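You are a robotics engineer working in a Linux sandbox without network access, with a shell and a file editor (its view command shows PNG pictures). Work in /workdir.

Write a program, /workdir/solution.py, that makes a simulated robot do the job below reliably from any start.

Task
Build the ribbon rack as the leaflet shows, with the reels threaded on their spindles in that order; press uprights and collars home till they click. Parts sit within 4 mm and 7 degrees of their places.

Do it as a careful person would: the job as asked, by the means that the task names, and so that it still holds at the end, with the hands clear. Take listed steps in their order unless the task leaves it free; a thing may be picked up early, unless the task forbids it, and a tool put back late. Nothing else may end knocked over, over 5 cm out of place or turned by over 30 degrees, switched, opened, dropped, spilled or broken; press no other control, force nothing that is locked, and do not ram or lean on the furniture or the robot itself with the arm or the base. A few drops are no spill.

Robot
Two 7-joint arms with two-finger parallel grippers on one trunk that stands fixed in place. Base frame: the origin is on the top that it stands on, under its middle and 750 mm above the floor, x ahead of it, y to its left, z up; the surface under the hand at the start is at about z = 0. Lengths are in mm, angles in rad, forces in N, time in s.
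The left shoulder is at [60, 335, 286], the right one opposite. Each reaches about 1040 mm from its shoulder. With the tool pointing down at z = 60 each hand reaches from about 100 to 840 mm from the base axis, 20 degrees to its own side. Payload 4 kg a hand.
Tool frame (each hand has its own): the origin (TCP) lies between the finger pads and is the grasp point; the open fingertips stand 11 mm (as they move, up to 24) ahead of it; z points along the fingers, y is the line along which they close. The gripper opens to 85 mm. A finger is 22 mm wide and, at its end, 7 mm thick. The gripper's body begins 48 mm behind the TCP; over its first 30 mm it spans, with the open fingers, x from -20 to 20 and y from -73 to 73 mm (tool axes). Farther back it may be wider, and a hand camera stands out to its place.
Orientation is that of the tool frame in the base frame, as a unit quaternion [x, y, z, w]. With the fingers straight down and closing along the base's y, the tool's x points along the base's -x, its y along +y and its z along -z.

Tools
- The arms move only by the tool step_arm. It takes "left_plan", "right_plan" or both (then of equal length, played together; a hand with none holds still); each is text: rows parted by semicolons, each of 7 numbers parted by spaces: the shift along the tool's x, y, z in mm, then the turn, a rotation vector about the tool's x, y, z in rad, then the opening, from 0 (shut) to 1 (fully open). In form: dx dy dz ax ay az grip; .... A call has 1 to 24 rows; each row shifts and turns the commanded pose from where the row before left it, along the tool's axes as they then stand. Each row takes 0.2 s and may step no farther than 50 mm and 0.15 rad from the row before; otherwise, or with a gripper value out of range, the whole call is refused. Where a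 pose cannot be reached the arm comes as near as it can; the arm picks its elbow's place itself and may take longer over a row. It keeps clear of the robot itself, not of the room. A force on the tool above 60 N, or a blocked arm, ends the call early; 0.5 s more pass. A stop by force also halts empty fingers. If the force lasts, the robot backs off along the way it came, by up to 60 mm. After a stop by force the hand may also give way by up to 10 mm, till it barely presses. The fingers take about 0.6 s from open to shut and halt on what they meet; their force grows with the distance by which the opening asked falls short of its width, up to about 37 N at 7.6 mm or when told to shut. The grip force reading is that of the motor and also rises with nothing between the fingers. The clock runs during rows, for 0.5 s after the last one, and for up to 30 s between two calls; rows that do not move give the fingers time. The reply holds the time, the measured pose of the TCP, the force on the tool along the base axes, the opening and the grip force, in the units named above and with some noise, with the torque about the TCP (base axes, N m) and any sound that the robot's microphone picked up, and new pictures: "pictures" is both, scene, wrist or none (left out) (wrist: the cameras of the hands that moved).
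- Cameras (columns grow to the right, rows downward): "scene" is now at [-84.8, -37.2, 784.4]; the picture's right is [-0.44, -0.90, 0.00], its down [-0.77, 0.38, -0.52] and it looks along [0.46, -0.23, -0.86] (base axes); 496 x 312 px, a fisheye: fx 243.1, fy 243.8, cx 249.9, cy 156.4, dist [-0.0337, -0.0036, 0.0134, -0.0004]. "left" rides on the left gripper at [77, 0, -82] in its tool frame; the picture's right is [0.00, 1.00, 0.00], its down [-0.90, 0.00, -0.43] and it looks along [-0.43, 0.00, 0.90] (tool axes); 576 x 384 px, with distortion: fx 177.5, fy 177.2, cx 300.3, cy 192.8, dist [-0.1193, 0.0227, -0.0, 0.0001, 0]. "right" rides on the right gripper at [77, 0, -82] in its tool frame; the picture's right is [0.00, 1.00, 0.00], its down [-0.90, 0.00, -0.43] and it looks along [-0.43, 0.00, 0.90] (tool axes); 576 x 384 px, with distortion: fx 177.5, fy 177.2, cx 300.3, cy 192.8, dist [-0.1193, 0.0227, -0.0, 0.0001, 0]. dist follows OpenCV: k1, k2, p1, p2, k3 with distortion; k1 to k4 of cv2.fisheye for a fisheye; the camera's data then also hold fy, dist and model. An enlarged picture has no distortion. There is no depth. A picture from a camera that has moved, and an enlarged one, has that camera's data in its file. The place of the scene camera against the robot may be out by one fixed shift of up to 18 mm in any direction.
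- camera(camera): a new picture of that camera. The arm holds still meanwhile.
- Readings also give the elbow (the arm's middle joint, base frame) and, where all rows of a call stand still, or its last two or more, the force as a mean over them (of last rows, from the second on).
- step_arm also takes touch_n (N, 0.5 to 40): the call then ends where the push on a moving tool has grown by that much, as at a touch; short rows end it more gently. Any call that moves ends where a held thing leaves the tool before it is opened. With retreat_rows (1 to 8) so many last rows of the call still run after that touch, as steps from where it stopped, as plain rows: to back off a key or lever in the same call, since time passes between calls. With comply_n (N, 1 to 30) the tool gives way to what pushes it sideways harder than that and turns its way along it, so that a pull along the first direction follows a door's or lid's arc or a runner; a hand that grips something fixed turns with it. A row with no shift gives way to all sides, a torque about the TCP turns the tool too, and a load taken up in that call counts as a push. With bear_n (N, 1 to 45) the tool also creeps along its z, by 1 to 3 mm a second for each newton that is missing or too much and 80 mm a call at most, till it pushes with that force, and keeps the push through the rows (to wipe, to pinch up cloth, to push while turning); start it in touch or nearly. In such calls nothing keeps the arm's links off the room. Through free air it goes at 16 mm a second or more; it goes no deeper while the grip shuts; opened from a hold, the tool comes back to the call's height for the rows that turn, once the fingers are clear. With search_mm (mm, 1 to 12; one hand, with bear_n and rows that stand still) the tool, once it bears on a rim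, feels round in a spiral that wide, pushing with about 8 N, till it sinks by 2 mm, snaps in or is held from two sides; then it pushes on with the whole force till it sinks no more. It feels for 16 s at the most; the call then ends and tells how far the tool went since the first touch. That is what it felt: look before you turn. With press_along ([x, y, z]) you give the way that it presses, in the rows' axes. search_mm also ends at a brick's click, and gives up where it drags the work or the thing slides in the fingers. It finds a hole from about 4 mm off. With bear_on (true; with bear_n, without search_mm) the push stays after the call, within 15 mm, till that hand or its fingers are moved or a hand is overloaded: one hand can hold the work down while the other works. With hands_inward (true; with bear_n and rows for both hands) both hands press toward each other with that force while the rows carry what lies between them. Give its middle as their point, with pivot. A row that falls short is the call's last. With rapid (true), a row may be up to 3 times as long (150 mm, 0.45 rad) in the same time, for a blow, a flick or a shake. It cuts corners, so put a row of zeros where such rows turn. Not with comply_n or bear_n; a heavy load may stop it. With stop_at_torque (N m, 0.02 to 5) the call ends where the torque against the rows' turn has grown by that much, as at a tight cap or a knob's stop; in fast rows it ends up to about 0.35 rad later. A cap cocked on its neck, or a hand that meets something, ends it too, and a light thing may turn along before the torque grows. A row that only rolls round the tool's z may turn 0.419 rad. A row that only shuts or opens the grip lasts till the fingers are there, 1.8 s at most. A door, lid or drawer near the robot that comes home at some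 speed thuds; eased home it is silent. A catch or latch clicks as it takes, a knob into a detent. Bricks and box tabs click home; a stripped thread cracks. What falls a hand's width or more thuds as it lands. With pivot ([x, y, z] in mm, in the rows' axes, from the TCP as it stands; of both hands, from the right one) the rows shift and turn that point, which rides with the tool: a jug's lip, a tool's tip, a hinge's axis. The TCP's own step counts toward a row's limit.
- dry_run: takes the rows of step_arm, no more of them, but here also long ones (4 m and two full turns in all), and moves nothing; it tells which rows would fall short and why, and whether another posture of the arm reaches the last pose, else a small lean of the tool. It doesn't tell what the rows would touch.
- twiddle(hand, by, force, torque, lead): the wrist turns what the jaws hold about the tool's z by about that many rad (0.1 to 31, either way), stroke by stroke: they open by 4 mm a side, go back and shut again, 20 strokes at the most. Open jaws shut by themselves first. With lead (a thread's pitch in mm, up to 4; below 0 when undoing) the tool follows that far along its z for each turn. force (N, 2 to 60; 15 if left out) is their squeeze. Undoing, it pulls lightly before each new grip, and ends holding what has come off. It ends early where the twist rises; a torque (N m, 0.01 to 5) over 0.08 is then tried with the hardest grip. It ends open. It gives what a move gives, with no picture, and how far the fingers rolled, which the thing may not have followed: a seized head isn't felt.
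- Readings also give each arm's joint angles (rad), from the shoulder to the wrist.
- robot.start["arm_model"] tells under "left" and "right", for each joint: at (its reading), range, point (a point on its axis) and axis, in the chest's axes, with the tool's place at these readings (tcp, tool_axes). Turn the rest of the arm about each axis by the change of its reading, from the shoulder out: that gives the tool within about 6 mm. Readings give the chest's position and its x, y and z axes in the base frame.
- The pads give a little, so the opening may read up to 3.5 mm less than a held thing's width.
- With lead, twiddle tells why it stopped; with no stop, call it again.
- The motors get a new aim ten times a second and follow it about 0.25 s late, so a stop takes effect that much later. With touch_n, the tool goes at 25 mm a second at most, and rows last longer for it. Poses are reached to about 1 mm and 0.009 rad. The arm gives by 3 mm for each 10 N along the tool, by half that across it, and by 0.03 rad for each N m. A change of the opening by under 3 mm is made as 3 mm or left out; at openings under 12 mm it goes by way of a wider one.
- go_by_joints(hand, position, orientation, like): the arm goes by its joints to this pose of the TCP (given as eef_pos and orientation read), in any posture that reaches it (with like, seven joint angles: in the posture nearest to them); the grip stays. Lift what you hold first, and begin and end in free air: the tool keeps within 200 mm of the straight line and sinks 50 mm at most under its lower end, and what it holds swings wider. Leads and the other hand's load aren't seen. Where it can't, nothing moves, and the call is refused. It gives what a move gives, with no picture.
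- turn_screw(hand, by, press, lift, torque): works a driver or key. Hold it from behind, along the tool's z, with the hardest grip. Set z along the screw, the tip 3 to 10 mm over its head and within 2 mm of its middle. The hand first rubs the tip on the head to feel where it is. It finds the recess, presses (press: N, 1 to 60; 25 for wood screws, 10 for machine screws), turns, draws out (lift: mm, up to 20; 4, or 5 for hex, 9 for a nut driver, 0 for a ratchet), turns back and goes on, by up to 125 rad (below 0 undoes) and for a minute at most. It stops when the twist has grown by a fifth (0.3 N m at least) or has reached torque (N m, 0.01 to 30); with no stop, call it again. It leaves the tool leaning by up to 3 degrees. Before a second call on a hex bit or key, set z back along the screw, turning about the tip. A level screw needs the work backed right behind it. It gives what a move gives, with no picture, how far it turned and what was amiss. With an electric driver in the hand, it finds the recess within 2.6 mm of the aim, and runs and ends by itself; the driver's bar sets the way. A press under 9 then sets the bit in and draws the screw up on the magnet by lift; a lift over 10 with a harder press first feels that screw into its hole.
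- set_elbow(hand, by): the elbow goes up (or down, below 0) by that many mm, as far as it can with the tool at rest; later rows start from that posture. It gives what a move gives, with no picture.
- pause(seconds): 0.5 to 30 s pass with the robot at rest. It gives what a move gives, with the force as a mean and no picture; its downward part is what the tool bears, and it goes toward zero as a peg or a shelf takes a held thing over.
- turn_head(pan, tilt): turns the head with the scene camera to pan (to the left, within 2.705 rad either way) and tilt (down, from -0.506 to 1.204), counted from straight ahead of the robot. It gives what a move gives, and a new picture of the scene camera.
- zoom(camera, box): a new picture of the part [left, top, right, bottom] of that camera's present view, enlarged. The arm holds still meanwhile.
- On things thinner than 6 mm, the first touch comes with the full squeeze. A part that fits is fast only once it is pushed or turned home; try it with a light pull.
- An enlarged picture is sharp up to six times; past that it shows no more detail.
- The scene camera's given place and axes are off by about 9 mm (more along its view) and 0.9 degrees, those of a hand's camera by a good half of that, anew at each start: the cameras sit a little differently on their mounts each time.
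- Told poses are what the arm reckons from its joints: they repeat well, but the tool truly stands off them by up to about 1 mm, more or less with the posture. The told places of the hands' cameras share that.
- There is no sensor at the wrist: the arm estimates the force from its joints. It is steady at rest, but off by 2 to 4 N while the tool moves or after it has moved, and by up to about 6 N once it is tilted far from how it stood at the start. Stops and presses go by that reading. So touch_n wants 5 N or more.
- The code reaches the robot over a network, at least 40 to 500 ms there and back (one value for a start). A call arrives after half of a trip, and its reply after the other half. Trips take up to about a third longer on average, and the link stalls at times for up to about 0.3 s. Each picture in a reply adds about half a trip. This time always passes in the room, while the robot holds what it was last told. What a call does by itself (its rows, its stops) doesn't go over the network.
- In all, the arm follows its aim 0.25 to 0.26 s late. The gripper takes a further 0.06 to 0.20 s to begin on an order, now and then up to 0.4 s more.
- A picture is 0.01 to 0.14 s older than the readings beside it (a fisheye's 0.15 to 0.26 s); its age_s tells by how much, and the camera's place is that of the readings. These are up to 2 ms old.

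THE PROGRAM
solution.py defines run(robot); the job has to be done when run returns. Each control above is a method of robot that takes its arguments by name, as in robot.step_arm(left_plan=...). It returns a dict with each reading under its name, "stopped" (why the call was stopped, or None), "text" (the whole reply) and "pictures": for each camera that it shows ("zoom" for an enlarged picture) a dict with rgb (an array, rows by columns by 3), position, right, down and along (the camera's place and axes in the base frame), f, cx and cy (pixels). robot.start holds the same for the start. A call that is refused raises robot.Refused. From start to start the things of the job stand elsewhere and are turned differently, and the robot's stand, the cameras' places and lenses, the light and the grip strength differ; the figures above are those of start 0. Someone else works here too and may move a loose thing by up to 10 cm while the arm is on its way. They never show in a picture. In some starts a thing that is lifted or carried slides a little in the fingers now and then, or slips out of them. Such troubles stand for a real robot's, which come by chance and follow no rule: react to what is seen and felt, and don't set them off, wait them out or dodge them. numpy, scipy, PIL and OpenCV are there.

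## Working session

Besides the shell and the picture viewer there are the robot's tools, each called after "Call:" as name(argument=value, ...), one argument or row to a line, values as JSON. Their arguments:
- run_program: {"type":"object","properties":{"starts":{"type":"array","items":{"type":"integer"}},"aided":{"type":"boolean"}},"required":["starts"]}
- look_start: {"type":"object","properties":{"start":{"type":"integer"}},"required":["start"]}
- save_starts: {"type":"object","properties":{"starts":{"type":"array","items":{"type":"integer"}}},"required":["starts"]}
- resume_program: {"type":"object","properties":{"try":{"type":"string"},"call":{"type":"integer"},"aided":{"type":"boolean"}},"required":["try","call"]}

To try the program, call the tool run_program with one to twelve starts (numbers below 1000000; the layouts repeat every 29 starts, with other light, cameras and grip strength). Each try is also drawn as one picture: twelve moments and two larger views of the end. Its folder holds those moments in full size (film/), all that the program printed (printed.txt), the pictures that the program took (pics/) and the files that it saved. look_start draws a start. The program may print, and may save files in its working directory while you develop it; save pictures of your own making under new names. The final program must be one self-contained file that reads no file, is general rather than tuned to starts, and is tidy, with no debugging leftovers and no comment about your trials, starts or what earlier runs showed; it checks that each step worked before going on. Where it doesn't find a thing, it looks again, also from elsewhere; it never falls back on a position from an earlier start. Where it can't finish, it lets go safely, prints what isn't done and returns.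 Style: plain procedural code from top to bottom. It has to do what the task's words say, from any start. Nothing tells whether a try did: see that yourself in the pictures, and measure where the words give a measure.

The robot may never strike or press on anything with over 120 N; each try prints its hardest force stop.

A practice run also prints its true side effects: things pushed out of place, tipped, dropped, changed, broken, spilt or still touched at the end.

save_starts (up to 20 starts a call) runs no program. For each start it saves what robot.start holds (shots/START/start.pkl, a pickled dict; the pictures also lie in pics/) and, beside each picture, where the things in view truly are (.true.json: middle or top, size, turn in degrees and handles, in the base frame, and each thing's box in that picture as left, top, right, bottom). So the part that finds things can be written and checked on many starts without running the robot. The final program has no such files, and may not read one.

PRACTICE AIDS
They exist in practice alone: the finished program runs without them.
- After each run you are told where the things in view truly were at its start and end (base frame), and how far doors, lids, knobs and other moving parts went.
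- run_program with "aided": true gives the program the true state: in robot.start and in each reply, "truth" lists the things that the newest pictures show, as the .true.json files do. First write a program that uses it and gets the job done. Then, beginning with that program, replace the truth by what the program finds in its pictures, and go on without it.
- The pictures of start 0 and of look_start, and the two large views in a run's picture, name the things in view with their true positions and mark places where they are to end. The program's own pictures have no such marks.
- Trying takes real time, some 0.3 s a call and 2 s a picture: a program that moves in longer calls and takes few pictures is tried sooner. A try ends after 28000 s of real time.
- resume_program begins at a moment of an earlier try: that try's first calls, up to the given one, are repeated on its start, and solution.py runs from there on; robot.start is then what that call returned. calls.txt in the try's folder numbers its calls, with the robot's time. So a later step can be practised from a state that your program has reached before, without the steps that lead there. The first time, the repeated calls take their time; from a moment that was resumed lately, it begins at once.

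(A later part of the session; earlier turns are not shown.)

Call:
run_program(
  starts=[116,119,121,124,126,128,130,132,133,135,137,138],
)

```text
start 116: the program ran to its end; ended at 4920 s after 2267 calls; force stops 0; side effects: reel orange on the floor; reel blue on the floor; ribbon rod1 on the floor; ribbon collar1 on the floor; picture: runs/031_start116/film.png
truly, at the start (base frame, mm): ribbon rack base middle [455.0, -42.0, 12.0], turned 103.0 degrees; reel spindle middle [561.0, -292.0, 19.0], turned 32.0 degrees; narrow ribbon reel middle [454.0, 210.0, 18.0], turned 90.0 degrees; narrow ribbon reel middle [626.0, 296.0, 18.0], turned 90.0 degrees; narrow ribbon reel middle [540.0, 124.0, 18.0], turned 90.0 degrees; narrow ribbon reel middle [454.0, 296.0, 18.0], turned 90.0 degrees; narrow ribbon reel middle [658.0, 217.0, 18.0], turned 83.0 degrees; reel spindle middle [480.0, -215.0, 84.0], turned 90.0 degrees; wide ribbon reel middle [422.0, 124.0, 21.0], turned 167.0 degrees; wide ribbon reel middle [540.0, 296.0, 21.0], turned 90.0 degrees; wide ribbon reel middle [664.0, 16.0, 13.0], turned 145.0 degrees; wide ribbon reel middle [540.0, 210.0, 21.0], turned 90.0 degrees; guide bar middle [650.0, -310.0, 24.0], turned 90.0 degrees; rack upright middle [483.0, -405.0, 69.0], turned 90.0 degrees; rack upright middle [483.0, -345.0, 69.0], turned 90.0 degrees; spindle collar middle [608.0, -401.0, 13.0], turned -90.0 degrees
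truly, at the end (base frame, mm): ribbon rack base middle [452.0, -37.0, 12.0], turned 101.0 degrees; reel spindle middle [639.0, -311.0, 28.0], turned 154.0 degrees; narrow ribbon reel middle [-270.0, -1580.0, -740.0], turned 125.0 degrees; narrow ribbon reel middle [1044.0, -56.0, -740.0], turned 112.0 degrees; narrow ribbon reel middle [441.0, -148.0, 25.0], turned -18.0 degrees; narrow ribbon reel middle [439.0, -281.0, 27.0], turned -133.0 degrees; narrow ribbon reel middle [959.0, -1881.0, -740.0], turned 179.0 degrees; reel spindle middle [584.0, -787.0, -739.0], turned 3.0 degrees; wide ribbon reel middle [422.0, 124.0, 21.0], turned 167.0 degrees; wide ribbon reel middle [540.0, 296.0, 21.0], turned 90.0 degrees; wide ribbon reel middle [664.0, 16.0, 13.0], turned 145.0 degrees; wide ribbon reel middle [540.0, 210.0, 21.0], turned 90.0 degrees; guide bar middle [650.0, -310.0, 24.0], turned 90.0 degrees; rack upright middle [463.0, -102.0, 72.0], turned 101.0 degrees; rack upright middle [439.0, 28.0, 72.0], turned 100.0 degrees; spindle collar middle [608.0, -400.0, 13.0], turned -90.0 degrees
Looking again: the red is not where it was.
Looking again: the upper roll slipped out.
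Looking again: the spindle 2 is not to be seen.
Looking again: the spindle 2 is not to be seen.
Looking again: the spindle 2 is not to be seen.
Looking again: the spindle 2 is not to be seen.
Looking again: the spindle 2 is not to be seen.
Looking again: the spindle 2 is not to be seen.
Looking again: the spindle 2 is not to be seen.
Looking again: the spindle 2 is not to be seen.
Looking again: the spindle 2 is not to be seen.
Stopped, because the spindle 2 is not to be seen. Not done: threading and laying in the upper roll, threading and laying in the lower roll, laying in the bar, the last look.
cpu 1252

start 119: the program ran to its end; ended at 1177 s after 638 calls; force stops 0; side effects: none; picture: runs/031_start119/film.png
truly, at the start (base frame, mm): ribbon rack base middle [583.0, -65.0, 12.0], turned 176.0 degrees; reel spindle middle [471.0, -283.0, 84.0], turned 95.0 degrees; narrow ribbon reel middle [454.0, 210.0, 18.0], turned 90.0 degrees; narrow ribbon reel middle [705.0, 287.0, 10.0], turned 17.0 degrees; narrow ribbon reel middle [540.0, 124.0, 18.0], turned 90.0 degrees; narrow ribbon reel middle [454.0, 296.0, 18.0], turned 90.0 degrees; narrow ribbon reel middle [626.0, 210.0, 18.0], turned 90.0 degrees; reel spindle middle [466.0, -223.0, 84.0], turned 95.0 degrees; wide ribbon reel middle [345.0, 203.0, 13.0], turned 132.0 degrees; wide ribbon reel middle [540.0, 296.0, 21.0], turned 90.0 degrees; wide ribbon reel middle [628.0, 80.0, 19.0], turned -40.0 degrees; wide ribbon reel middle [540.0, 210.0, 21.0], turned 90.0 degrees; guide bar middle [686.0, -295.0, 12.0], turned -65.0 degrees; rack upright middle [485.0, -412.0, 69.0], turned 95.0 degrees; rack upright middle [480.0, -352.0, 69.0], turned 95.0 degrees; spindle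 collar middle [688.0, -347.0, 10.0], turned -71.0 degrees
truly, at the end (base frame, mm): ribbon rack base middle [583.0, -66.0, 12.0], turned 176.0 degrees; reel spindle middle [579.0, -118.0, 119.0], turned 86.0 degrees; narrow ribbon reel middle [622.0, -121.0, 118.0], turned 86.0 degrees; narrow ribbon reel middle [602.0, -120.0, 118.0], turned 86.0 degrees; narrow ribbon reel middle [580.0, -118.0, 118.0], turned 86.0 degrees; narrow ribbon reel middle [560.0, -116.0, 118.0], turned 86.0 degrees; narrow ribbon reel middle [540.0, -115.0, 118.0], turned 86.0 degrees; reel spindle middle [583.0, -54.0, 69.0], turned -94.0 degrees; wide ribbon reel middle [623.0, -58.0, 68.0], turned -94.0 degrees; wide ribbon reel middle [598.0, -56.0, 68.0], turned -94.0 degrees; wide ribbon reel middle [572.0, -54.0, 68.0], turned 86.0 degrees; wide ribbon reel middle [547.0, -52.0, 68.0], turned -94.0 degrees; guide bar middle [588.0, -8.0, 50.0], turned -4.0 degrees; rack upright middle [649.0, -71.0, 72.0], turned 176.0 degrees; rack upright middle [517.0, -62.0, 72.0], turned 176.0 degrees; spindle collar middle [529.0, -50.0, 69.0], turned 86.0 degrees
Looking again: the fingers missed the yellow.
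Looking again: the blue slipped out.
Looking again: the bar slipped out.
The rack is built.
cpu 119

start 121: the program ran to its end; ended at 1145 s after 546 calls; force stops 0; side effects: none; picture: runs/031_start121/film.png
truly, at the start (base frame, mm): ribbon rack base middle [527.0, -53.0, 12.0], turned 95.0 degrees; reel spindle middle [547.0, -268.0, 19.0], turned -164.0 degrees; narrow ribbon reel middle [444.0, 200.0, 18.0], turned 166.0 degrees; narrow ribbon reel middle [708.0, 213.0, 10.0], turned 0.0 degrees; narrow ribbon reel middle [540.0, 124.0, 18.0], turned 90.0 degrees; narrow ribbon reel middle [454.0, 314.0, 18.0], turned -73.0 degrees; narrow ribbon reel middle [626.0, 210.0, 18.0], turned 90.0 degrees; reel spindle middle [480.0, -215.0, 84.0], turned 90.0 degrees; wide ribbon reel middle [450.0, 104.0, 21.0], turned 82.0 degrees; wide ribbon reel middle [582.0, 309.0, 21.0], turned 123.0 degrees; wide ribbon reel middle [675.0, -113.0, 13.0], turned -18.0 degrees; wide ribbon reel middle [540.0, 210.0, 21.0], turned 90.0 degrees; guide bar middle [690.0, -320.0, 8.0], turned -89.0 degrees; rack upright middle [483.0, -405.0, 69.0], turned 90.0 degrees; rack upright middle [483.0, -345.0, 69.0], turned 90.0 degrees; spindle collar middle [610.0, -417.0, 13.0], turned -9.0 degrees
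truly, at the end (base frame, mm): ribbon rack base middle [525.0, -52.0, 12.0], turned 95.0 degrees; reel spindle middle [537.0, -51.0, 69.0], turned 5.0 degrees; narrow ribbon reel middle [478.0, -99.0, 118.0], turned -175.0 degrees; narrow ribbon reel middle [476.0, -79.0, 118.0], turned 5.0 degrees; narrow ribbon reel middle [474.0, -59.0, 118.0], turned 5.0 degrees; narrow ribbon reel middle [472.0, -38.0, 118.0], turned 5.0 degrees; narrow ribbon reel middle [470.0, -18.0, 118.0], turned 5.0 degrees; reel spindle middle [474.0, -57.0, 119.0], turned -175.0 degrees; wide ribbon reel middle [541.0, -92.0, 68.0], turned 5.0 degrees; wide ribbon reel middle [539.0, -67.0, 68.0], turned 5.0 degrees; wide ribbon reel middle [536.0, -42.0, 68.0], turned -175.0 degrees; wide ribbon reel middle [534.0, -16.0, 68.0], turned 5.0 degrees; guide bar middle [583.0, -46.0, 50.0], turned -85.0 degrees; rack upright middle [531.0, -118.0, 72.0], turned 95.0 degrees; rack upright middle [519.0, 14.0, 72.0], turned 95.0 degrees; spindle collar middle [469.0, -3.0, 119.0], turned 5.0 degrees
The rack is built.
cpu 167

start 124: the program ran to its end; ended at 1355 s after 757 calls; force stops 0; side effects: none; picture: runs/031_start124/film.png
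truly, at the start (base frame, mm): ribbon rack base middle [536.0, -65.0, 12.0], turned -169.0 degrees; reel spindle middle [594.0, -391.0, 14.0], turned -160.0 degrees; narrow ribbon reel middle [396.0, 197.0, 15.0], turned -90.0 degrees; narrow ribbon reel middle [626.0, 296.0, 18.0], turned 90.0 degrees; narrow ribbon reel middle [540.0, 124.0, 18.0], turned 90.0 degrees; narrow ribbon reel middle [454.0, 296.0, 18.0], turned 90.0 degrees; narrow ribbon reel middle [688.0, 199.0, 14.0], turned 106.0 degrees; reel spindle middle [480.0, -215.0, 84.0], turned 90.0 degrees; wide ribbon reel middle [398.0, 90.0, 17.0], turned -75.0 degrees; wide ribbon reel middle [540.0, 296.0, 21.0], turned 90.0 degrees; wide ribbon reel middle [705.0, -96.0, 13.0], turned 12.0 degrees; wide ribbon reel middle [547.0, 199.0, 21.0], turned -74.0 degrees; guide bar middle [442.0, -457.0, 8.0], turned 167.0 degrees; rack upright middle [483.0, -405.0, 69.0], turned 90.0 degrees; rack upright middle [483.0, -345.0, 69.0], turned 90.0 degrees; spindle collar middle [692.0, -398.0, 9.0], turned 72.0 degrees
truly, at the end (base frame, mm): ribbon rack base middle [531.0, -72.0, 12.0], turned -171.0 degrees; reel spindle middle [594.0, -391.0, 14.0], turned -160.0 degrees; narrow ribbon reel middle [396.0, 197.0, 15.0], turned -90.0 degrees; narrow ribbon reel middle [626.0, 296.0, 18.0], turned 90.0 degrees; narrow ribbon reel middle [540.0, 124.0, 18.0], turned 90.0 degrees; narrow ribbon reel middle [454.0, 296.0, 18.0], turned 90.0 degrees; narrow ribbon reel middle [688.0, 199.0, 14.0], turned 106.0 degrees; reel spindle middle [480.0, -215.0, 84.0], turned 90.0 degrees; wide ribbon reel middle [398.0, 90.0, 17.0], turned -75.0 degrees; wide ribbon reel middle [540.0, 296.0, 21.0],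 turned 90.0 degrees; wide ribbon reel middle [705.0, -96.0, 13.0], turned 12.0 degrees; wide ribbon reel middle [547.0, 199.0, 21.0], turned -74.0 degrees; guide bar middle [442.0, -457.0, 8.0], turned 167.0 degrees; rack upright middle [483.0, -405.0, 69.0], turned 90.0 degrees; rack upright middle [598.0, -74.0, 80.0], turned 9.0 degrees; spindle collar middle [692.0, -398.0, 9.0], turned 72.0 degrees
Looking again: the upright 1 does not go in.
Looking again: the upright 1 is not where it was.
Looking again: the upright 1 did not click.
Looking again: the upright 1 did not click.
Looking again: the upright 1 does not go in.
Looking again: the upright 1 did not click.
Looking again: the upright 1 did not click.
Looking again: the upright 1 does not go in.
Looking again: the upright 1 does not go in.
Stopped, because the upright 1 did not click. Not done: setting the uprights, threading and laying in the upper roll, threading and laying in the lower roll, laying in the bar, the last look.
cpu 90

start 126: the program ran to its end; ended at 1062 s after 506 calls; force stops 0; side effects: none; picture: runs/031_start126/film.png
truly, at the start (base frame, mm): ribbon rack base middle [532.0, -56.0, 12.0], turned 86.0 degrees; reel spindle middle [480.0, -275.0, 84.0], turned 90.0 degrees; narrow ribbon reel middle [619.0, 292.0, 18.0], turned 114.0 degrees; narrow ribbon reel middle [700.0, 290.0, 10.0], turned -101.0 degrees; narrow ribbon reel middle [477.0, 121.0, 18.0], turned 90.0 degrees; narrow ribbon reel middle [454.0, 296.0, 18.0], turned 90.0 degrees; narrow ribbon reel middle [626.0, 210.0, 18.0], turned 90.0 degrees; reel spindle middle [500.0, -213.0, 30.0], turned 70.0 degrees; wide ribbon reel middle [373.0, 271.0, 13.0], turned -113.0 degrees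; wide ribbon reel middle [540.0, 296.0, 21.0], turned 90.0 degrees; wide ribbon reel middle [704.0, -74.0, 13.0], turned 56.0 degrees; wide ribbon reel middle [472.0, 214.0, 21.0], turned 19.0 degrees; guide bar middle [644.0, -395.0, 13.0], turned -66.0 degrees; rack upright middle [483.0, -405.0, 69.0], turned 90.0 degrees; rack upright middle [483.0, -345.0, 69.0], turned 90.0 degrees; spindle collar middle [697.0, -372.0, 5.0], turned 174.0 degrees
truly, at the end (base frame, mm): ribbon rack base middle [531.0, -56.0, 12.0], turned 86.0 degrees; reel spindle middle [480.0, -51.0, 119.0], turned 176.0 degrees; narrow ribbon reel middle [477.0, -94.0, 118.0], turned 176.0 degrees; narrow ribbon reel middle [479.0, -74.0, 118.0], turned 176.0 degrees; narrow ribbon reel middle [480.0, -53.0, 118.0], turned 176.0 degrees; narrow ribbon reel middle [481.0, -33.0, 118.0], turned 175.0 degrees; narrow ribbon reel middle [483.0, -13.0, 118.0], turned 176.0 degrees; reel spindle middle [542.0, -57.0, 69.0], turned -4.0 degrees; wide ribbon reel middle [539.0, -97.0, 68.0], turned 176.0 degrees; wide ribbon reel middle [541.0, -71.0, 68.0], turned -4.0 degrees; wide ribbon reel middle [545.0, -21.0, 68.0], turned -4.0 degrees; guide bar middle [590.0, -60.0, 50.0], turned -94.0 degrees; rack upright middle [525.0, -122.0, 72.0], turned 86.0 degrees; rack upright middle [535.0, 10.0, 72.0], turned 86.0 degrees; spindle collar middle [546.0, -3.0, 69.0], turned 176.0 degrees; spindle collar middle [484.0, 3.0, 119.0], turned 176.0 degrees
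The rack is built.
cpu 104

start 128: the program ran to its end; ended at 1018 s after 513 calls; force stops 0; side effects: none; picture: runs/031_start128/film.png
truly, at the start (base frame, mm): ribbon rack base middle [458.0, -66.0, 12.0], turned 93.0 degrees; reel spindle middle [695.0, -340.0, 15.0], turned 116.0 degrees; narrow ribbon reel middle [454.0, 210.0, 18.0], turned 90.0 degrees; narrow ribbon reel middle [626.0, 296.0, 18.0], turned 90.0 degrees; narrow ribbon reel middle [540.0, 124.0, 18.0], turned 90.0 degrees; narrow ribbon reel middle [420.0, 292.0, 18.0], turned -178.0 degrees; narrow ribbon reel middle [676.0, 218.0, 16.0], turned 82.0 degrees; reel spindle middle [480.0, -215.0, 84.0], turned 90.0 degrees; wide ribbon reel middle [454.0, 124.0, 21.0], turned 90.0 degrees; wide ribbon reel middle [540.0, 296.0, 21.0], turned 90.0 degrees; wide ribbon reel middle [635.0, 14.0, 13.0], turned 99.0 degrees; wide ribbon reel middle [540.0, 210.0, 21.0], turned 90.0 degrees; guide bar middle [581.0, -407.0, 19.0], turned 143.0 degrees; rack upright middle [483.0, -405.0, 69.0], turned 90.0 degrees; rack upright middle [483.0, -345.0, 69.0], turned 90.0 degrees; spindle collar middle [596.0, -302.0, 13.0], turned -120.0 degrees
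truly, at the end (base frame, mm): ribbon rack base middle [456.0, -64.0, 12.0], turned 93.0 degrees; reel spindle middle [468.0, -64.0, 69.0], turned -177.0 degrees; narrow ribbon reel middle [408.0, -110.0, 118.0], turned -177.0 degrees; narrow ribbon reel middle [407.0, -89.0, 118.0], turned -177.0 degrees; narrow ribbon reel middle [406.0, -69.0, 118.0], turned -177.0 degrees; narrow ribbon reel middle [404.0, -49.0, 118.0], turned -177.0 degrees; narrow ribbon reel middle [404.0, -28.0, 118.0], turned -177.0 degrees; reel spindle middle [406.0, -67.0, 119.0], turned -177.0 degrees; wide ribbon reel middle [470.0, -105.0, 68.0], turned 3.0 degrees; wide ribbon reel middle [468.0, -79.0, 68.0], turned 3.0 degrees; wide ribbon reel middle [467.0, -53.0, 68.0], turned 3.0 degrees; wide ribbon reel middle [466.0, -28.0, 68.0], turned 3.0 degrees; guide bar middle [514.0, -61.0, 50.0], turned 93.0 degrees; rack upright middle [460.0, -130.0, 72.0], turned 93.0 degrees; rack upright middle [452.0, 2.0, 72.0], turned 93.0 degrees; spindle collar middle [403.0, -13.0, 119.0], turned -177.0 degrees
The rack is built.
cpu 96

start 130: the program ran to its end; ended at 961 s after 499 calls; force stops 0; side effects: none; picture: runs/031_start130/film.png
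truly, at the start (base frame, mm): ribbon rack base middle [483.0, -33.0, 12.0], turned 88.0 degrees; reel spindle middle [426.0, -463.0, 20.0], turned 126.0 degrees; narrow ribbon reel middle [384.0, 205.0, 10.0], turned -108.0 degrees; narrow ribbon reel middle [626.0, 296.0, 18.0], turned 90.0 degrees; narrow ribbon reel middle [527.0, 139.0, 18.0], turned -97.0 degrees; narrow ribbon reel middle [454.0, 296.0, 18.0], turned 90.0 degrees; narrow ribbon reel middle [626.0, 210.0, 18.0], turned 90.0 degrees; reel spindle middle [480.0, -215.0, 84.0], turned 90.0 degrees; wide ribbon reel middle [454.0, 124.0, 21.0], turned 90.0 degrees; wide ribbon reel middle [540.0, 296.0, 21.0], turned 90.0 degrees; wide ribbon reel middle [678.0, -26.0, 13.0], turned 121.0 degrees; wide ribbon reel middle [540.0, 210.0, 21.0], turned 90.0 degrees; guide bar middle [652.0, -384.0, 13.0], turned 41.0 degrees; rack upright middle [483.0, -405.0, 69.0], turned 90.0 degrees; rack upright middle [483.0, -345.0, 69.0], turned 90.0 degrees; spindle collar middle [714.0, -370.0, 5.0], turned -172.0 degrees
truly, at the end (base frame, mm): ribbon rack base middle [482.0, -32.0, 12.0], turned 88.0 degrees; reel spindle middle [494.0, -32.0, 69.0], turned -2.0 degrees; narrow ribbon reel middle [429.0, -72.0, 118.0], turned -2.0 degrees; narrow ribbon reel middle [430.0, -51.0, 118.0], turned -2.0 degrees; narrow ribbon reel middle [431.0, -31.0, 118.0], turned 178.0 degrees; narrow ribbon reel middle [431.0, -11.0, 118.0], turned -2.0 degrees; narrow ribbon reel middle [432.0, 10.0, 118.0], turned -2.0 degrees; reel spindle middle [430.0, -28.0, 119.0], turned -2.0 degrees; wide ribbon reel middle [492.0, -72.0, 68.0], turned -2.0 degrees; wide ribbon reel middle [493.0, -47.0, 68.0], turned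 -2.0 degrees; wide ribbon reel middle [495.0, 4.0, 68.0], turned -2.0 degrees; guide bar middle [540.0, -33.0, 50.0], turned 88.0 degrees; rack upright middle [479.0, -98.0, 72.0], turned 88.0 degrees; rack upright middle [484.0, 34.0, 72.0], turned 87.0 degrees; spindle collar middle [433.0, 25.0, 119.0], turned 178.0 degrees; spindle collar middle [496.0, 22.0, 69.0], turned 178.0 degrees
The rack is built.
cpu 92

start 132: the program ran to its end; ended at 1073 s after 519 calls; force stops 0; side effects: none; picture: runs/031_start132/film.png
truly, at the start (base frame, mm): ribbon rack base middle [512.0, -29.0, 12.0], turned 91.0 degrees; reel spindle middle [480.0, -275.0, 84.0], turned 90.0 degrees; narrow ribbon reel middle [454.0, 210.0, 18.0], turned 90.0 degrees; narrow ribbon reel middle [626.0, 296.0, 18.0], turned 90.0 degrees; narrow ribbon reel middle [540.0, 124.0, 18.0], turned 90.0 degrees; narrow ribbon reel middle [454.0, 296.0, 18.0], turned 90.0 degrees; narrow ribbon reel middle [625.0, 190.0, 18.0], turned -69.0 degrees; reel spindle middle [510.0, -215.0, 29.0], turned -133.0 degrees; wide ribbon reel middle [376.0, 257.0, 13.0], turned -144.0 degrees; wide ribbon reel middle [540.0, 296.0, 21.0], turned 90.0 degrees; wide ribbon reel middle [664.0, -31.0, 13.0], turned 178.0 degrees; wide ribbon reel middle [540.0, 210.0, 21.0], turned 90.0 degrees; guide bar middle [676.0, -360.0, 12.0], turned -55.0 degrees; rack upright middle [483.0, -405.0, 69.0], turned 90.0 degrees; rack upright middle [483.0, -345.0, 69.0], turned 90.0 degrees; spindle collar middle [604.0, -437.0, 12.0], turned -174.0 degrees
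truly, at the end (base frame, mm): ribbon rack base middle [511.0, -27.0, 12.0], turned 91.0 degrees; reel spindle middle [459.0, -28.0, 119.0], turned 1.0 degrees; narrow ribbon reel middle [459.0, -72.0, 118.0], turned 1.0 degrees; narrow ribbon reel middle [459.0, -50.0, 118.0], turned -179.0 degrees; narrow ribbon reel middle [459.0, -30.0, 118.0], turned -179.0 degrees; narrow ribbon reel middle [458.0, -10.0, 118.0], turned -179.0 degrees; narrow ribbon reel middle [458.0, 10.0, 118.0], turned -179.0 degrees; reel spindle middle [523.0, -27.0, 69.0], turned -179.0 degrees; wide ribbon reel middle [523.0, -68.0, 68.0], turned -179.0 degrees; wide ribbon reel middle [523.0, -43.0, 68.0], turned 1.0 degrees; wide ribbon reel middle [522.0, 9.0, 68.0], turned 1.0 degrees; guide bar middle [569.0, -25.0, 50.0], turned -89.0 degrees; rack upright middle [511.0, -93.0, 72.0], turned 91.0 degrees; rack upright middle [509.0, 39.0, 72.0], turned 91.0 degrees; spindle collar middle [521.0, 27.0, 69.0], turned 1.0 degrees; spindle collar middle [458.0, 25.0, 119.0], turned 1.0 degrees
The rack is built.
cpu 105

start 133: the program ran to its end; ended at 983 s after 527 calls; force stops 0; side effects: none; picture: runs/031_start133/film.png
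truly, at the start (base frame, mm): ribbon rack base middle [524.0, -58.0, 12.0], turned 88.0 degrees; reel spindle middle [591.0, -373.0, 18.0], turned 14.0 degrees; narrow ribbon reel middle [454.0, 210.0, 18.0], turned 90.0 degrees; narrow ribbon reel middle [684.0, 308.0, 15.0], turned 36.0 degrees; narrow ribbon reel middle [540.0, 124.0, 18.0], turned 90.0 degrees; narrow ribbon reel middle [411.0, 281.0, 17.0], turned -178.0 degrees; narrow ribbon reel middle [626.0, 210.0, 18.0], turned 90.0 degrees; reel spindle middle [480.0, -215.0, 84.0], turned 90.0 degrees; wide ribbon reel middle [454.0, 124.0, 21.0], turned 90.0 degrees; wide ribbon reel middle [540.0, 296.0, 21.0], turned 90.0 degrees; wide ribbon reel middle [669.0, 22.0, 13.0], turned 24.0 degrees; wide ribbon reel middle [540.0, 210.0, 21.0], turned 90.0 degrees; guide bar middle [650.0, -310.0, 24.0], turned 90.0 degrees; rack upright middle [483.0, -405.0, 69.0], turned 90.0 degrees; rack upright middle [483.0, -345.0, 69.0], turned 90.0 degrees; spindle collar middle [703.0, -383.0, 5.0], turned -14.0 degrees
truly, at the end (base frame, mm): ribbon rack base middle [523.0, -57.0, 12.0], turned 87.0 degrees; reel spindle middle [535.0, -58.0, 69.0], turned -3.0 degrees; narrow ribbon reel middle [469.0, -99.0, 118.0], turned -3.0 degrees; narrow ribbon reel middle [470.0, -79.0, 118.0], turned -3.0 degrees; narrow ribbon reel middle [471.0, -58.0, 118.0], turned -3.0 degrees; narrow ribbon reel middle [472.0, -37.0, 118.0], turned 177.0 degrees; narrow ribbon reel middle [473.0, -17.0, 118.0], turned -3.0 degrees; reel spindle middle [471.0, -56.0, 119.0], turned -3.0 degrees; wide ribbon reel middle [532.0, -98.0, 68.0], turned -3.0 degrees; wide ribbon reel middle [534.0, -72.0, 68.0], turned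 -3.0 degrees; wide ribbon reel middle [535.0, -47.0, 68.0], turned 177.0 degrees; wide ribbon reel middle [536.0, -22.0, 68.0], turned -3.0 degrees; guide bar middle [581.0, -59.0, 50.0], turned 87.0 degrees; rack upright middle [519.0, -123.0, 72.0], turned 87.0 degrees; rack upright middle [526.0, 8.0, 72.0], turned 87.0 degrees; spindle collar middle [537.0, -4.0, 69.0], turned 177.0 degrees
The rack is built.
cpu 86

start 135: the program ran to its end; ended at 1144 s after 575 calls; force stops 0; side effects: none; picture: runs/031_start135/film.png
truly, at the start (base frame, mm): ribbon rack base middle [490.0, -53.0, 12.0], turned 100.0 degrees; reel spindle middle [448.0, -459.0, 14.0], turned 112.0 degrees; narrow ribbon reel middle [395.0, 201.0, 15.0], turned 96.0 degrees; narrow ribbon reel middle [679.0, 299.0, 15.0], turned -9.0 degrees; narrow ribbon reel middle [540.0, 124.0, 18.0], turned 90.0 degrees; narrow ribbon reel middle [467.0, 277.0, 18.0], turned 12.0 degrees; narrow ribbon reel middle [686.0, 211.0, 14.0], turned 102.0 degrees; reel spindle middle [480.0, -215.0, 84.0], turned 90.0 degrees; wide ribbon reel middle [454.0, 124.0, 21.0], turned 90.0 degrees; wide ribbon reel middle [564.0, 302.0, 21.0], turned -115.0 degrees; wide ribbon reel middle [675.0, 75.0, 18.0], turned 160.0 degrees; wide ribbon reel middle [598.0, 205.0, 21.0], turned 17.0 degrees; guide bar middle [625.0, -354.0, 16.0], turned 99.0 degrees; rack upright middle [483.0, -405.0, 69.0], turned 90.0 degrees; rack upright middle [483.0, -345.0, 69.0], turned 90.0 degrees; spindle collar middle [544.0, -281.0, 13.0], turned -141.0 degrees
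truly, at the end (base frame, mm): ribbon rack base middle [489.0, -53.0, 12.0], turned 100.0 degrees; reel spindle middle [500.0, -50.0, 69.0], turned 10.0 degrees; narrow ribbon reel middle [446.0, -104.0, 118.0], turned -170.0 degrees; narrow ribbon reel middle [442.0, -83.0, 118.0], turned 10.0 degrees; narrow ribbon reel middle [439.0, -63.0, 118.0], turned 9.0 degrees; narrow ribbon reel middle [435.0, -44.0, 118.0], turned 10.0 degrees; narrow ribbon reel middle [432.0, -24.0, 118.0], turned 10.0 degrees; reel spindle middle [438.0, -62.0, 119.0], turned 10.0 degrees; wide ribbon reel middle [506.0, -90.0, 68.0], turned 10.0 degrees; wide ribbon reel middle [502.0, -65.0, 68.0], turned -170.0 degrees; wide ribbon reel middle [498.0, -40.0, 68.0], turned 10.0 degrees; wide ribbon reel middle [494.0, -14.0, 68.0], turned -170.0 degrees; guide bar middle [547.0, -44.0, 50.0], turned 100.0 degrees; rack upright middle [500.0, -118.0, 72.0], turned 100.0 degrees; rack upright middle [477.0, 12.0, 72.0], turned 100.0 degrees; spindle collar middle [491.0, 3.0, 69.0], turned -170.0 degrees
Looking again: the fingers missed the collar 1.
The rack is built.
cpu 97

start 137: the program ran to its end; ended at 1164 s after 595 calls; force stops 0; side effects: none; picture: runs/031_start137/film.png
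truly, at the start (base frame, mm): ribbon rack base middle [499.0, -56.0, 12.0], turned 85.0 degrees; reel spindle middle [534.0, -282.0, 27.0], turned -128.0 degrees; narrow ribbon reel middle [391.0, 214.0, 14.0], turned -55.0 degrees; narrow ribbon reel middle [697.0, 195.0, 10.0], turned -1.0 degrees; narrow ribbon reel middle [526.0, 161.0, 18.0], turned -39.0 degrees; narrow ribbon reel middle [465.0, 304.0, 18.0], turned 96.0 degrees; narrow ribbon reel middle [691.0, 308.0, 14.0], turned -90.0 degrees; reel spindle middle [503.0, -221.0, 30.0], turned -112.0 degrees; wide ribbon reel middle [433.0, 110.0, 21.0], turned 150.0 degrees; wide ribbon reel middle [540.0, 296.0, 21.0], turned 90.0 degrees; wide ribbon reel middle [651.0, -35.0, 13.0], turned -176.0 degrees; wide ribbon reel middle [618.0, 201.0, 21.0], turned 30.0 degrees; guide bar middle [653.0, -345.0, 13.0], turned 18.0 degrees; rack upright middle [483.0, -405.0, 69.0], turned 90.0 degrees; rack upright middle [483.0, -345.0, 69.0], turned 90.0 degrees; spindle collar middle [412.0, -442.0, 10.0], turned -180.0 degrees
truly, at the end (base frame, mm): ribbon rack base middle [496.0, -56.0, 12.0], turned 84.0 degrees; reel spindle middle [445.0, -51.0, 119.0], turned 174.0 degrees; narrow ribbon reel middle [441.0, -94.0, 118.0], turned -6.0 degrees; narrow ribbon reel middle [443.0, -73.0, 118.0], turned -6.0 degrees; narrow ribbon reel middle [445.0, -53.0, 118.0], turned -6.0 degrees; narrow ribbon reel middle [447.0, -32.0, 118.0], turned 174.0 degrees; narrow ribbon reel middle [449.0, -12.0, 118.0], turned 174.0 degrees; reel spindle middle [508.0, -57.0, 69.0], turned -6.0 degrees; wide ribbon reel middle [504.0, -97.0, 68.0], turned -5.0 degrees; wide ribbon reel middle [507.0, -72.0,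 68.0], turned -6.0 degrees; wide ribbon reel middle [509.0, -46.0, 68.0], turned -6.0 degrees; wide ribbon reel middle [512.0, -21.0, 68.0], turned -6.0 degrees; guide bar middle [554.0, -62.0, 50.0], turned 84.0 degrees; rack upright middle [489.0, -121.0, 72.0], turned 84.0 degrees; rack upright middle [502.0, 10.0, 72.0], turned 84.0 degrees; spindle collar middle [514.0, -3.0, 69.0], turned -6.0 degrees
Looking again: the bar is not where it was.
The rack is built.
cpu 128

start 138: the program ran to its end; ended at 1152 s after 542 calls; force stops 0; side effects: none; picture: runs/031_start138/film.png
truly, at the start (base frame, mm): ribbon rack base middle [481.0, -41.0, 12.0], turned 85.0 degrees; reel spindle middle [495.0, -484.0, 11.0], turned 57.0 degrees; narrow ribbon reel middle [391.0, 221.0, 14.0], turned -175.0 degrees; narrow ribbon reel middle [668.0, 308.0, 17.0], turned 41.0 degrees; narrow ribbon reel middle [542.0, 124.0, 18.0], turned 92.0 degrees; narrow ribbon reel middle [450.0, 293.0, 18.0], turned 92.0 degrees; narrow ribbon reel middle [657.0, 217.0, 18.0], turned -79.0 degrees; reel spindle middle [511.0, -216.0, 16.0], turned -162.0 degrees; wide ribbon reel middle [438.0, 121.0, 21.0], turned 58.0 degrees; wide ribbon reel middle [536.0, 296.0, 21.0], turned 92.0 degrees; wide ribbon reel middle [676.0, -82.0, 13.0], turned 10.0 degrees; wide ribbon reel middle [539.0, 210.0, 21.0], turned 92.0 degrees; guide bar middle [647.0, -430.0, 12.0], turned -65.0 degrees; rack upright middle [484.0, -410.0, 69.0], turned 91.0 degrees; rack upright middle [483.0, -350.0, 69.0], turned 91.0 degrees; spindle collar middle [531.0, -292.0, 13.0], turned 159.0 degrees
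truly, at the end (base frame, mm): ribbon rack base middle [480.0, -42.0, 12.0], turned 86.0 degrees; reel spindle middle [491.0, -44.0, 69.0], turned 176.0 degrees; narrow ribbon reel middle [426.0, -81.0, 118.0], turned 176.0 degrees; narrow ribbon reel middle [428.0, -61.0, 118.0], turned -4.0 degrees; narrow ribbon reel middle [429.0, -40.0, 118.0], turned 176.0 degrees; narrow ribbon reel middle [431.0, -20.0, 118.0], turned 176.0 degrees; narrow ribbon reel middle [432.0, 0.0, 118.0], turned -4.0 degrees; reel spindle middle [429.0, -38.0, 119.0], turned 176.0 degrees; wide ribbon reel middle [488.0, -85.0, 68.0], turned -4.0 degrees; wide ribbon reel middle [490.0, -59.0, 68.0], turned -4.0 degrees; wide ribbon reel middle [492.0, -33.0, 68.0], turned 176.0 degrees; wide ribbon reel middle [493.0, -8.0, 68.0], turned -4.0 degrees; guide bar middle [538.0, -46.0, 50.0], turned -94.0 degrees; rack upright middle [475.0, -108.0, 72.0], turned 86.0 degrees; rack upright middle [484.0, 24.0, 72.0], turned 86.0 degrees; spindle collar middle [495.0, 10.0, 69.0], turned -4.0 degrees
Looking again: the white is not where it was.
The rack is built.
cpu 103
```

```bash
cd /workdir; n=$(grep -n "upper roll slipped" runs/031_start116/log.txt | head -1 | cut -d: -f1); sed -n "$((n-22)),$((n+5))p" runs/031_start116/log.txt | sed 's/ q\[[^]]*\]//' | cut -c1-330; ls runs/031_start116/film
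```

```text
  307 step_arm right 2r  t608.2 p[480.8, -276.1, 192.0] e[-0.3 -0.5 -0.3] F[-1.1, -1.1, 0.1] w30.4 
  308 step_arm right 12r {'touch_n': 6} t611.4 p[481.1, -275.9, 159.8] e[-0.1 -0.1  1.5] F[-1.3, -1.2, 4.5] w30.4 
  309 step_arm right 3r  t612.9 p[480.9, -276.0, 158.4] e[-0.3 -0.2  0.1] F[-0.2, -0.8, 0.5] w36.8 
  310 step_arm right 4r  t614.5 p[481.4, -276.1, 192.4] e[ 0.3 -0.5  0.1] F[-0.5, -1.0, 0.1] w36.8 
  311 step_arm right 2r  t616.3 p[480.9, -275.8, 222.3] e[-0.2 -0.2  0. ] F[0.3, -0.2, -0.3] w36.8 
  312 step_arm right 3r  t618.1 p[480.9, -275.8, 222.2] e[-0.2 -0.2 -0.1] F[0.3, -0.1, -0.3] w11.5 
  313 step_arm right 2r  t619.1 p[482.9, -276.6, 190.2] e[ 0.6 -0.2 -0.3] F[0.1, -0.1, -0.2] w11.5 
  314 step_arm right 10r {'touch_n': 6.0} t621.9 p[483.0, -275.8, 167.7] e[0.7 0.6 5.2] F[0.2, -1.5, 1.4] w11.5 stopped in row 10 (right hand): the force on the tool changed by as much as was asked; the commanded pose now lies on the row's line, as far along as the tool got
  315 step_arm right 3r  t623.2 p[483.6, -276.2, 167.5] e[1.3 0.2 3.8] F[-1.2, -0.9, 8.4] w11.5 
  316 step_arm right 3r  t624.5 p[483.7, -275.5, 166.4] e[1.4 0.9 6.7] F[-0.9, -0.7, 14.7] w11.5 heard: snap
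  317 step_arm right 2r  t625.6 p[482.5, -276.2, 166.5] e[0.2 0.2 0.1] F[-0.1, -1.0, 1.3] w11.5 
  318 step_arm right 2r  t626.7 p[482.4, -276.0, 195.4] e[ 0.1  0.4 -0.1] F[-0.8, -0.9, -0.5] w11.5 
[318 t626.7] grip case 124 upper roll right pitch 72 z 73 cpu 0.8
  319 step_arm right 3r  t629.3 p[482.4, -276.1, 195.2] e[ 0.1  0.3 -0.3] F[-0.7, -1.0, -0.6] w66.5 
  320 step_arm right 15r  t633.2 p[482.8, -344.6, 102.1] e[ 0.3  0.5 -0.6] F[-1.2, -1.0, 2.4] w66.5 
[321 t633.2] fit 108 k125 c321 rest tray 0.91 d[ 1.9 -1.4 -0. ] r[-0.  -0.   0.2] at [ 541.5 -312.5   -0.6]
[321 t633.2] fit 109 k126 c321 rest upper roll 0.86 d[-1.2  0.3  0. ] r[ 0.4 -0.8  0. ] at [ 483.4 -278.5    8.2]
  322 step_arm right 2r  t634.8 p[482.5, -313.5, 90.8] e[ 0.4  0.3 -0.7] F[-0.1, -1.0, 1.6] w66.5 
  323 step_arm right 12r {'touch_n': 6.0} t637.9 p[482.0, -280.7, 80.5] e[-0.2 -0.2 -0.3] F[0.1, -1.9, 1.8] w66.5 
  324 step_arm right 3r  t639.4 p[481.8, -280.8, 80.6] e[-0.4 -0.3 -0.2] F[-0.4, -2.7, 2.0] w54.0 
  325 step_arm right 6r  t641.3 p[482.6, -280.5, 111.4] e[0.4 0.  0.6] F[-0.3, -1.4, 0.6] w54.0 
  326 step_arm right 21r  t642.4 p[482.3, -280.3, 138.8] e[  76.4 -224.3  -21.3] F[-0.6, -1.5, 1.1] w47.2 heard: pop, thud, thud, thud, thud stopped in row 2 (right hand): the held thing left the tool; the commanded pose is now the measured one
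[326 t642.4] TROUBLE the upper roll slipped out
  327 step_arm right 4r  t643.9 p[482.5, -280.4, 200.3] e[ 0.2 -0.1  0.3] F[-0.5, -1.1, 1.0] w50.4 heard: thud, thud, thud, thud
  328 step_arm right 3r  t645.6 p[482.6, -280.4, 199.9] e[ 0.3 -0.1 -0.1] F[-0.5, -1.2, 0.8] w85.2 
  329 step_arm right 16r  t649.5 p[391.5, -502.1, 345.3] e[0.2 0.4 0.3] F[0.6, -0.4, 0.9] w85.2 
  332 step_arm right 8r  t653.3 p[591.1, -482.5, 345.7] e[-0.2 -0.5  0.7] F[-0.4, -0.7, 0.1] w85.2 
  335 step_arm right 8r  t656.9 p[590.9, -282.6, 345.4] e[ 0.1 -0.6  0.4] F[-0.8, -2.0, -0.3] w85.2 
00_0s.png
01_94s.png
02_219s.png
03_430s.png
04_853s.png
05_1201s.png
06_1687s.png
07_2305s.png
08_3151s.png
09_3683s.png
10_4314s.png
11_4920s.png
```

```bash
cd /workdir; grep -n "camera" runs/031_start124/log.txt | cut -c1-150; n=$(grep -n "grip case" runs/031_start124/log.txt | head -1 | cut -d: -f1); sed -n "$((n)),$((n+75))p" runs/031_start124/log.txt | sed 's/ q\[[^]]*\]//; s/step_arm //; s/stopped in row/S/; s/(right hand): the force on the tool changed//' | cut -c1-150
```

```text
21:[27 t58.8] camera 1 left True [-2.7  1.2  0. ] [-0.2  0.   0. ]
32:[43 t92.4] camera 2 right True [-1.4  2.1  2.4] [0.5 1.8 0.5]
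[102 t252.3] grip case 47 upright 1 right pitch 15 z 66 cpu 0.7
  103 right 3r  t256.1 p[712.2, -317.2, 200.8] e[ 0.2 -0.8  0.8] F[-0.5, -0.8, -2.7] w24.8 
  104 right 13r  t259.6 p[592.2, -332.0, 176.7] e[-0.5 -0.8  0.3] F[0.1, -1.2, -1.6] w24.8 
  105 right 12r  t262.7 p[483.0, -345.3, 155.7] e[ 0.4 -0.5  1.1] F[3.0, -1.0, -2.6] w24.8 
  106 right 1r  t263.7 p[482.6, -345.1, 154.2] e[-0.  -0.3 -0.4] F[1.7, -0.1, -1.7] w24.8 
[107 t263.7] fit 46 k48 c107 rest tray 0.97 d[ 2.1  0.1 -0.3] r[-0.  -0.1  0.2] at [ 541.4 -309.4   -0.3]
[107 t263.7] fit 47 k49 c107 rest upright 1 0.84 d[ 0.1 -0.4  0.4] r[ 0.   0.  -0.2] at [ 484.7 -345.1   21. ]
  108 right 2r  t265.7 p[476.1, -345.6, 120.6] e[ 0.4 -0.5 -0.2] F[1.9, 1.4, -1.3] w24.8 
  109 right 12r {'touch_n': 6.0} t268.9 p[466.6, -345.9, 86.7] e[-0.  -0.7 -0.3] F[1.4, -0.7, -2.1] w24.8 
  110 right 3r  t270.6 p[466.7, -345.6, 86.5] e[ 0.1 -0.4 -0.5] F[2.2, -0.2, -1.3] w12.0 
  111 right 6r  t272.6 p[466.3, -345.7, 117.1] e[-0.3 -0.5  0.1] F[1.2, -0.1, -3.8] w12.0 
  112 right 15r  t277.2 p[532.9, -194.3, 292.4] e[-0.2 -1.8  0.4] F[3.5, 1.6, -2.5] w12.0 
  113 right 15r  t281.7 p[599.7, -40.1, 115.9] e[ 0.2 -0.3  0.7] F[1.5, -0.4, -3.2] w12.0 
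[114 t281.7] fit 48 k50 c114 held upright 1 0.76 d[-0.5  0.2  1. ] r[0.4 0.1 0. ] at [604.2 -64.3  53.1]
[115 t281.7] fit 49 k51 c115 rest base 0.75 d[-0.3 -0.6 -0. ] r[ 0.1 -0.1  0.1] at [539.  -75.3  -0. ]
  116 right 1r  t283.8 p[600.1, -41.4, 114.2] e[ 0.6 -1.2 -0. ] F[0.2, -1.2, -3.6] w12.0 
  117 right 1r  t284.7 p[599.8, -40.0, 114.9] e[0.3 0.2 0.7] F[-0.7, -0.1, -3.8] w12.0 
  118 right 6r {'touch_n': 6.0} t286.7 p[599.4, -39.8, 98.8] e[-0.1  0.4  0.6] F[1.5, -0.3, -2.9] w12.0 
  119 right 9r  t289.3 p[600.0, -42.1, 100.3] e[-0.3  1.7  5.3] F[-0.9, 0.8, 4.0] w12.0 
  120 right 3r {'touch_n': 11} t290.7 p[599.4, -40.1, 97.2] e[-1.1  4.7  8.2] F[-1.9, 3.2, 7.8] w12.0 
  121 right 1r  t291.6 p[600.3, -43.7, 103.3] e[-0.2  1.1  0.5] F[1.3, -1.3, -3.0] w12.0 
  122 right 1r  t292.8 p[599.7, -40.2, 114.9] e[0.2 0.  0.7] F[0.8, -0.8, -2.7] w12.0 
[123 t292.8] fit 50 k52 c123 held upright 1 0.85 d[ 0.3 -1.7  2.3] r[-2.6 -0.5  0. ] at [604.3 -66.9  54.7]
[124 t292.8] fit 51 k53 c124 rest base 0.75 d[-0.4 -0.4  0.2] r[ 0.  -0.   0.1] at [538.6 -75.8   0.2]
  125 right 1r  t295.6 p[598.6, -41.7, 112.8] e[-0.7 -0.1 -0.5] F[1.8, 0.0, -3.1] w12.0 
  126 right 1r  t296.6 p[599.8, -40.8, 113.9] e[0.5 0.8 0.6] F[1.7, 0.0, -2.1] w12.0 
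  127 right 6r {'touch_n': 6.0} t298.6 p[599.1, -41.4, 97.3] e[-0.2  0.2 -0. ] F[1.8, -0.1, -2.8] w12.0 
  128 right 9r  t301.3 p[600.3, -43.4, 99.4] e[0.3 1.7 5.4] F[-1.1, 2.0, 4.2] w12.0 
  129 right 3r {'touch_n': 11} t302.6 p[599.4, -41.4, 96.1] e[-0.8  4.7  8.1] F[-1.5, 3.1, 8.0] w12.0 
  130 right 1r  t303.6 p[600.1, -45.6, 103.5] e[-0.1  0.5  1.6] F[0.6, -0.9, -2.8] w12.0 
  131 right 1r  t304.9 p[600.0, -41.0, 113.3] e[ 0.7  0.6 -0. ] F[0.7, -0.5, -3.5] w12.0 
[132 t304.9] fit 52 k54 c132 held upright 1 0.88 d[ 0.3 -2.1  1.8] r[-2.7 -0.6  0. ] at [604.5 -66.6  53.6]
[133 t304.9] fit 53 k55 c133 rest base 0.76 d[-0.3  0.2 -0.1] r[ 0.  -0.1 -0. ] at [538.3 -75.6   0.1]
  134 right 1r  t306.9 p[598.8, -41.6, 113.5] e[-0.4  0.8  0.8] F[1.7, 0.3, -3.1] w12.0 
  135 right 1r  t307.9 p[599.7, -43.0, 113.3] e[ 0.5 -0.6  0.6] F[0.7, -0.4, -2.9] w12.0 
  136 right 6r {'touch_n': 6.0} t310.1 p[599.1, -43.3, 96.4] e[-0.1 -1.  -0.3] F[0.8, 0.8, -2.2] w12.0 
  137 right 9r  t312.6 p[600.3, -44.6, 98.7] e[0.4 1.2 5.4] F[-0.9, 0.3, 4.7] w12.0 
  138 right 3r {'touch_n': 11} t314.0 p[599.8, -42.0, 94.8] e[-0.3  4.8  7.5] F[-2.2, 3.0, 7.2] w12.0 
  139 right 1r  t315.0 p[601.0, -47.1, 102.1] e[ 0.9 -0.3  0.3] F[0.5, -0.9, -3.2] w12.0 
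[139 t315.0] TROUBLE the upright 1 does not go in
  140 right 16r  t319.1 p[534.5, -196.6, 289.9] e[ 0.4 -1.   0.9] F[0.7, 0.5, -2.4] w12.0 
  141 right 15r  t323.0 p[468.2, -345.3, 113.1] e[ 0.2 -0.8 -0.9] F[1.8, -0.1, -2.1] w12.0 
  142 right 1r  t324.0 p[468.0, -345.3, 114.2] e[-0.  -0.8  0.2] F[0.6, -0.3, -2.3] w12.0 
[143 t324.0] fit 54 k56 c143 held upright 1 0.79 d[3.  0.2 2. ] r[ 0.  -3.7 -0. ] at [ 487.7 -345.7   53.2]
  144 right 1r  t325.5 p[468.9, -345.1, 114.5] e[-0.1 -0.4  1.3] F[4.0, -0.3, -2.6] w12.0 
  145 right 1r  t326.6 p[469.2, -344.5, 112.7] e[ 0.2  0.2 -0.5] F[3.2, -1.0, -3.1] w12.0 
  146 right 10r {'touch_n': 6} t329.4 p[469.6, -344.4, 85.1] e[0.6 0.3 1.9] F[3.0, 0.0, 0.6] w12.0 
  147 right 1r {'touch_n': 6.0} t330.4 p[469.6, -344.4, 85.1] e[0.6 0.3 1.9] F[2.8, 0.0, 0.6] w12.0 
  148 right 3r  t332.4 p[469.3, -344.3, 85.0] e[0.3 0.4 1.8] F[2.8, 0.0, -3.2] w16.8 
  149 right 4r  t334.0 p[497.3, -344.6, 147.3] e[ 0.2 -0.  -0. ] F[1.8, 0.3, -2.4] w16.8 
  150 right 3r  t335.4 p[497.6, -344.3, 200.4] e[0.5 0.3 0.4] F[2.0, 1.9, -2.8] w16.8 
  151 right 3r  t337.5 p[497.4, -344.4, 199.7] e[ 0.3  0.2 -0.3] F[2.4, 1.3, -2.7] w85.2 
  152 right 13r  t340.9 p[504.9, -341.2, 274.9] e[ 0.6  0.9 -0.5] F[0.1, -0.2, -1.6] w85.2 
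  153 right 12r  t344.1 p[511.7, -339.2, 344.4] e[ 0.7  0.6 -0.6] F[1.8, -0.1, -2.9] w85.2 
  156 right 17r  t349.2 p[510.5, -270.5, 344.6] e[ 0.  -0.1 -0.4] F[1.0, -0.1, -1.3] w85.2 
  157 right 17r  t353.3 p[510.3, -200.5, 344.0] e[ 0.3  0.5 -1. ] F[1.4, -0.3, -2.3] w85.2 
  158 right 15r  t357.1 p[509.4, -139.4, 344.4] e[-0.2  0.4 -0.6] F[1.2, 0.3, -1.6] w85.2 
  161 right 16r  t362.7 p[441.5, -559.2, 344.9] e[ 1.5  0.8 -0.1] F[0.8, -0.4, -1.0] w85.2 
  162 right 1r  t363.7 p[440.1, -560.1, 344.8] e[ 0.1 -0.1 -0.2] F[1.8, 0.1, -1.4] w85.2 
  163 go_by_joints right 1r  t365.9 p[440.5, -559.1, 345.0] e[0.5 0.9 0. ] F[0.6, -0.3, -2.7] w85.2 
  164 left 16r  t370.7 p[508.0, 130.6, 345.4] e[0.3 0.4 0.4] F[-0.8, -1.0, 0.0] w85.2 
  167 left 7r  t374.5 p[506.4, 319.3, 345.5] e[-0.  -0.9  0.5] F[-1.5, -0.7, -0.1] w85.2 
[169 t374.5] look_round case 57 8
[169 t374.5] fit 55 k58 c169 rest base 0.79 d[0.1 0.9 0.1] r[-0.  -0.  -0.1] at [538.4 -74.7   0.1]
[169 t374.5] fit 56 k59 c169 rest tray 0.98 d[-0.9  0.6  0. ] r[-0. -0. -0.] at [ 540.5 -308.7   -0.3]
[169 t374.5] fit 57 k60 c169 rest mat 0.91 d[ 2.1  0.  -0. ] r[-0.   0.  -0.2] at [539.9 210.2   0.3]
[169 t374.5] fit 58 k61 c169 rest upright 1 0.83 d[-3.6  1.  -0.1] r[0.  0.  0.3] at [ 480.8 -344.1   33.1]
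[169 t374.5] fit 59 k62 c169 rest upright 2 0.79 d[-0.7  0.5  0.1] r[ 0.  -0.  -0.4] at [ 484.2 -404.2   20.7]
[169 t374.5] fit 60 k63 c169 rest spindle 2 0.84 d[-0.6  0.3  0. ] r[-0.2 -0.2 -0. ] at [ 480.2 -214.5    8.7]
[169 t374.5] fit 61 k64 c169 rest green 0.98 d[ 0.2 -0.2 -0.5] r[-0. -0. -2.] at [454.4 296.4  18. ]
[169 t374.5] fit 62 k65 c169 rest orange 0.98 d[ 0.3 -0.3 -0.5] r[-0.  0. -2.] at [626.4 296.3  18. ]
[169 t374.5] fit 63 k66 c169 rest red 0.94 d[ 0.2  0.  -0.5] r[ 0.3 -0.1 -1.6] at [396.9 197.6  14.8]
[169 t374.5] fit 64 k67 c169 rest pink 0.96 d[ 0.2 -0.1 -0.5] r[ 0.  0. -2.] at [540.5 296.4  20.5]
[169 t374.5] fit 65 k68 c169 rest teal 0.98 d[ 0.4 -0.1 -0.5] r[-0.  0. -0.] at [547.5 199.5  20.5]
[169 t374.5] fit 66 k69 c169 rest purple 0.97 d[-1.2  0.8 -0.7] r[ 0.7  0.5 -0.5] at [396.8  91.3  17.2]
[169 t374.5] fit 67 k70 c169 rest yellow 0.99 d[ 0.   0.5 -0.5] r[-0. -0. -0.] at [540.5 124.5  18. ]
```

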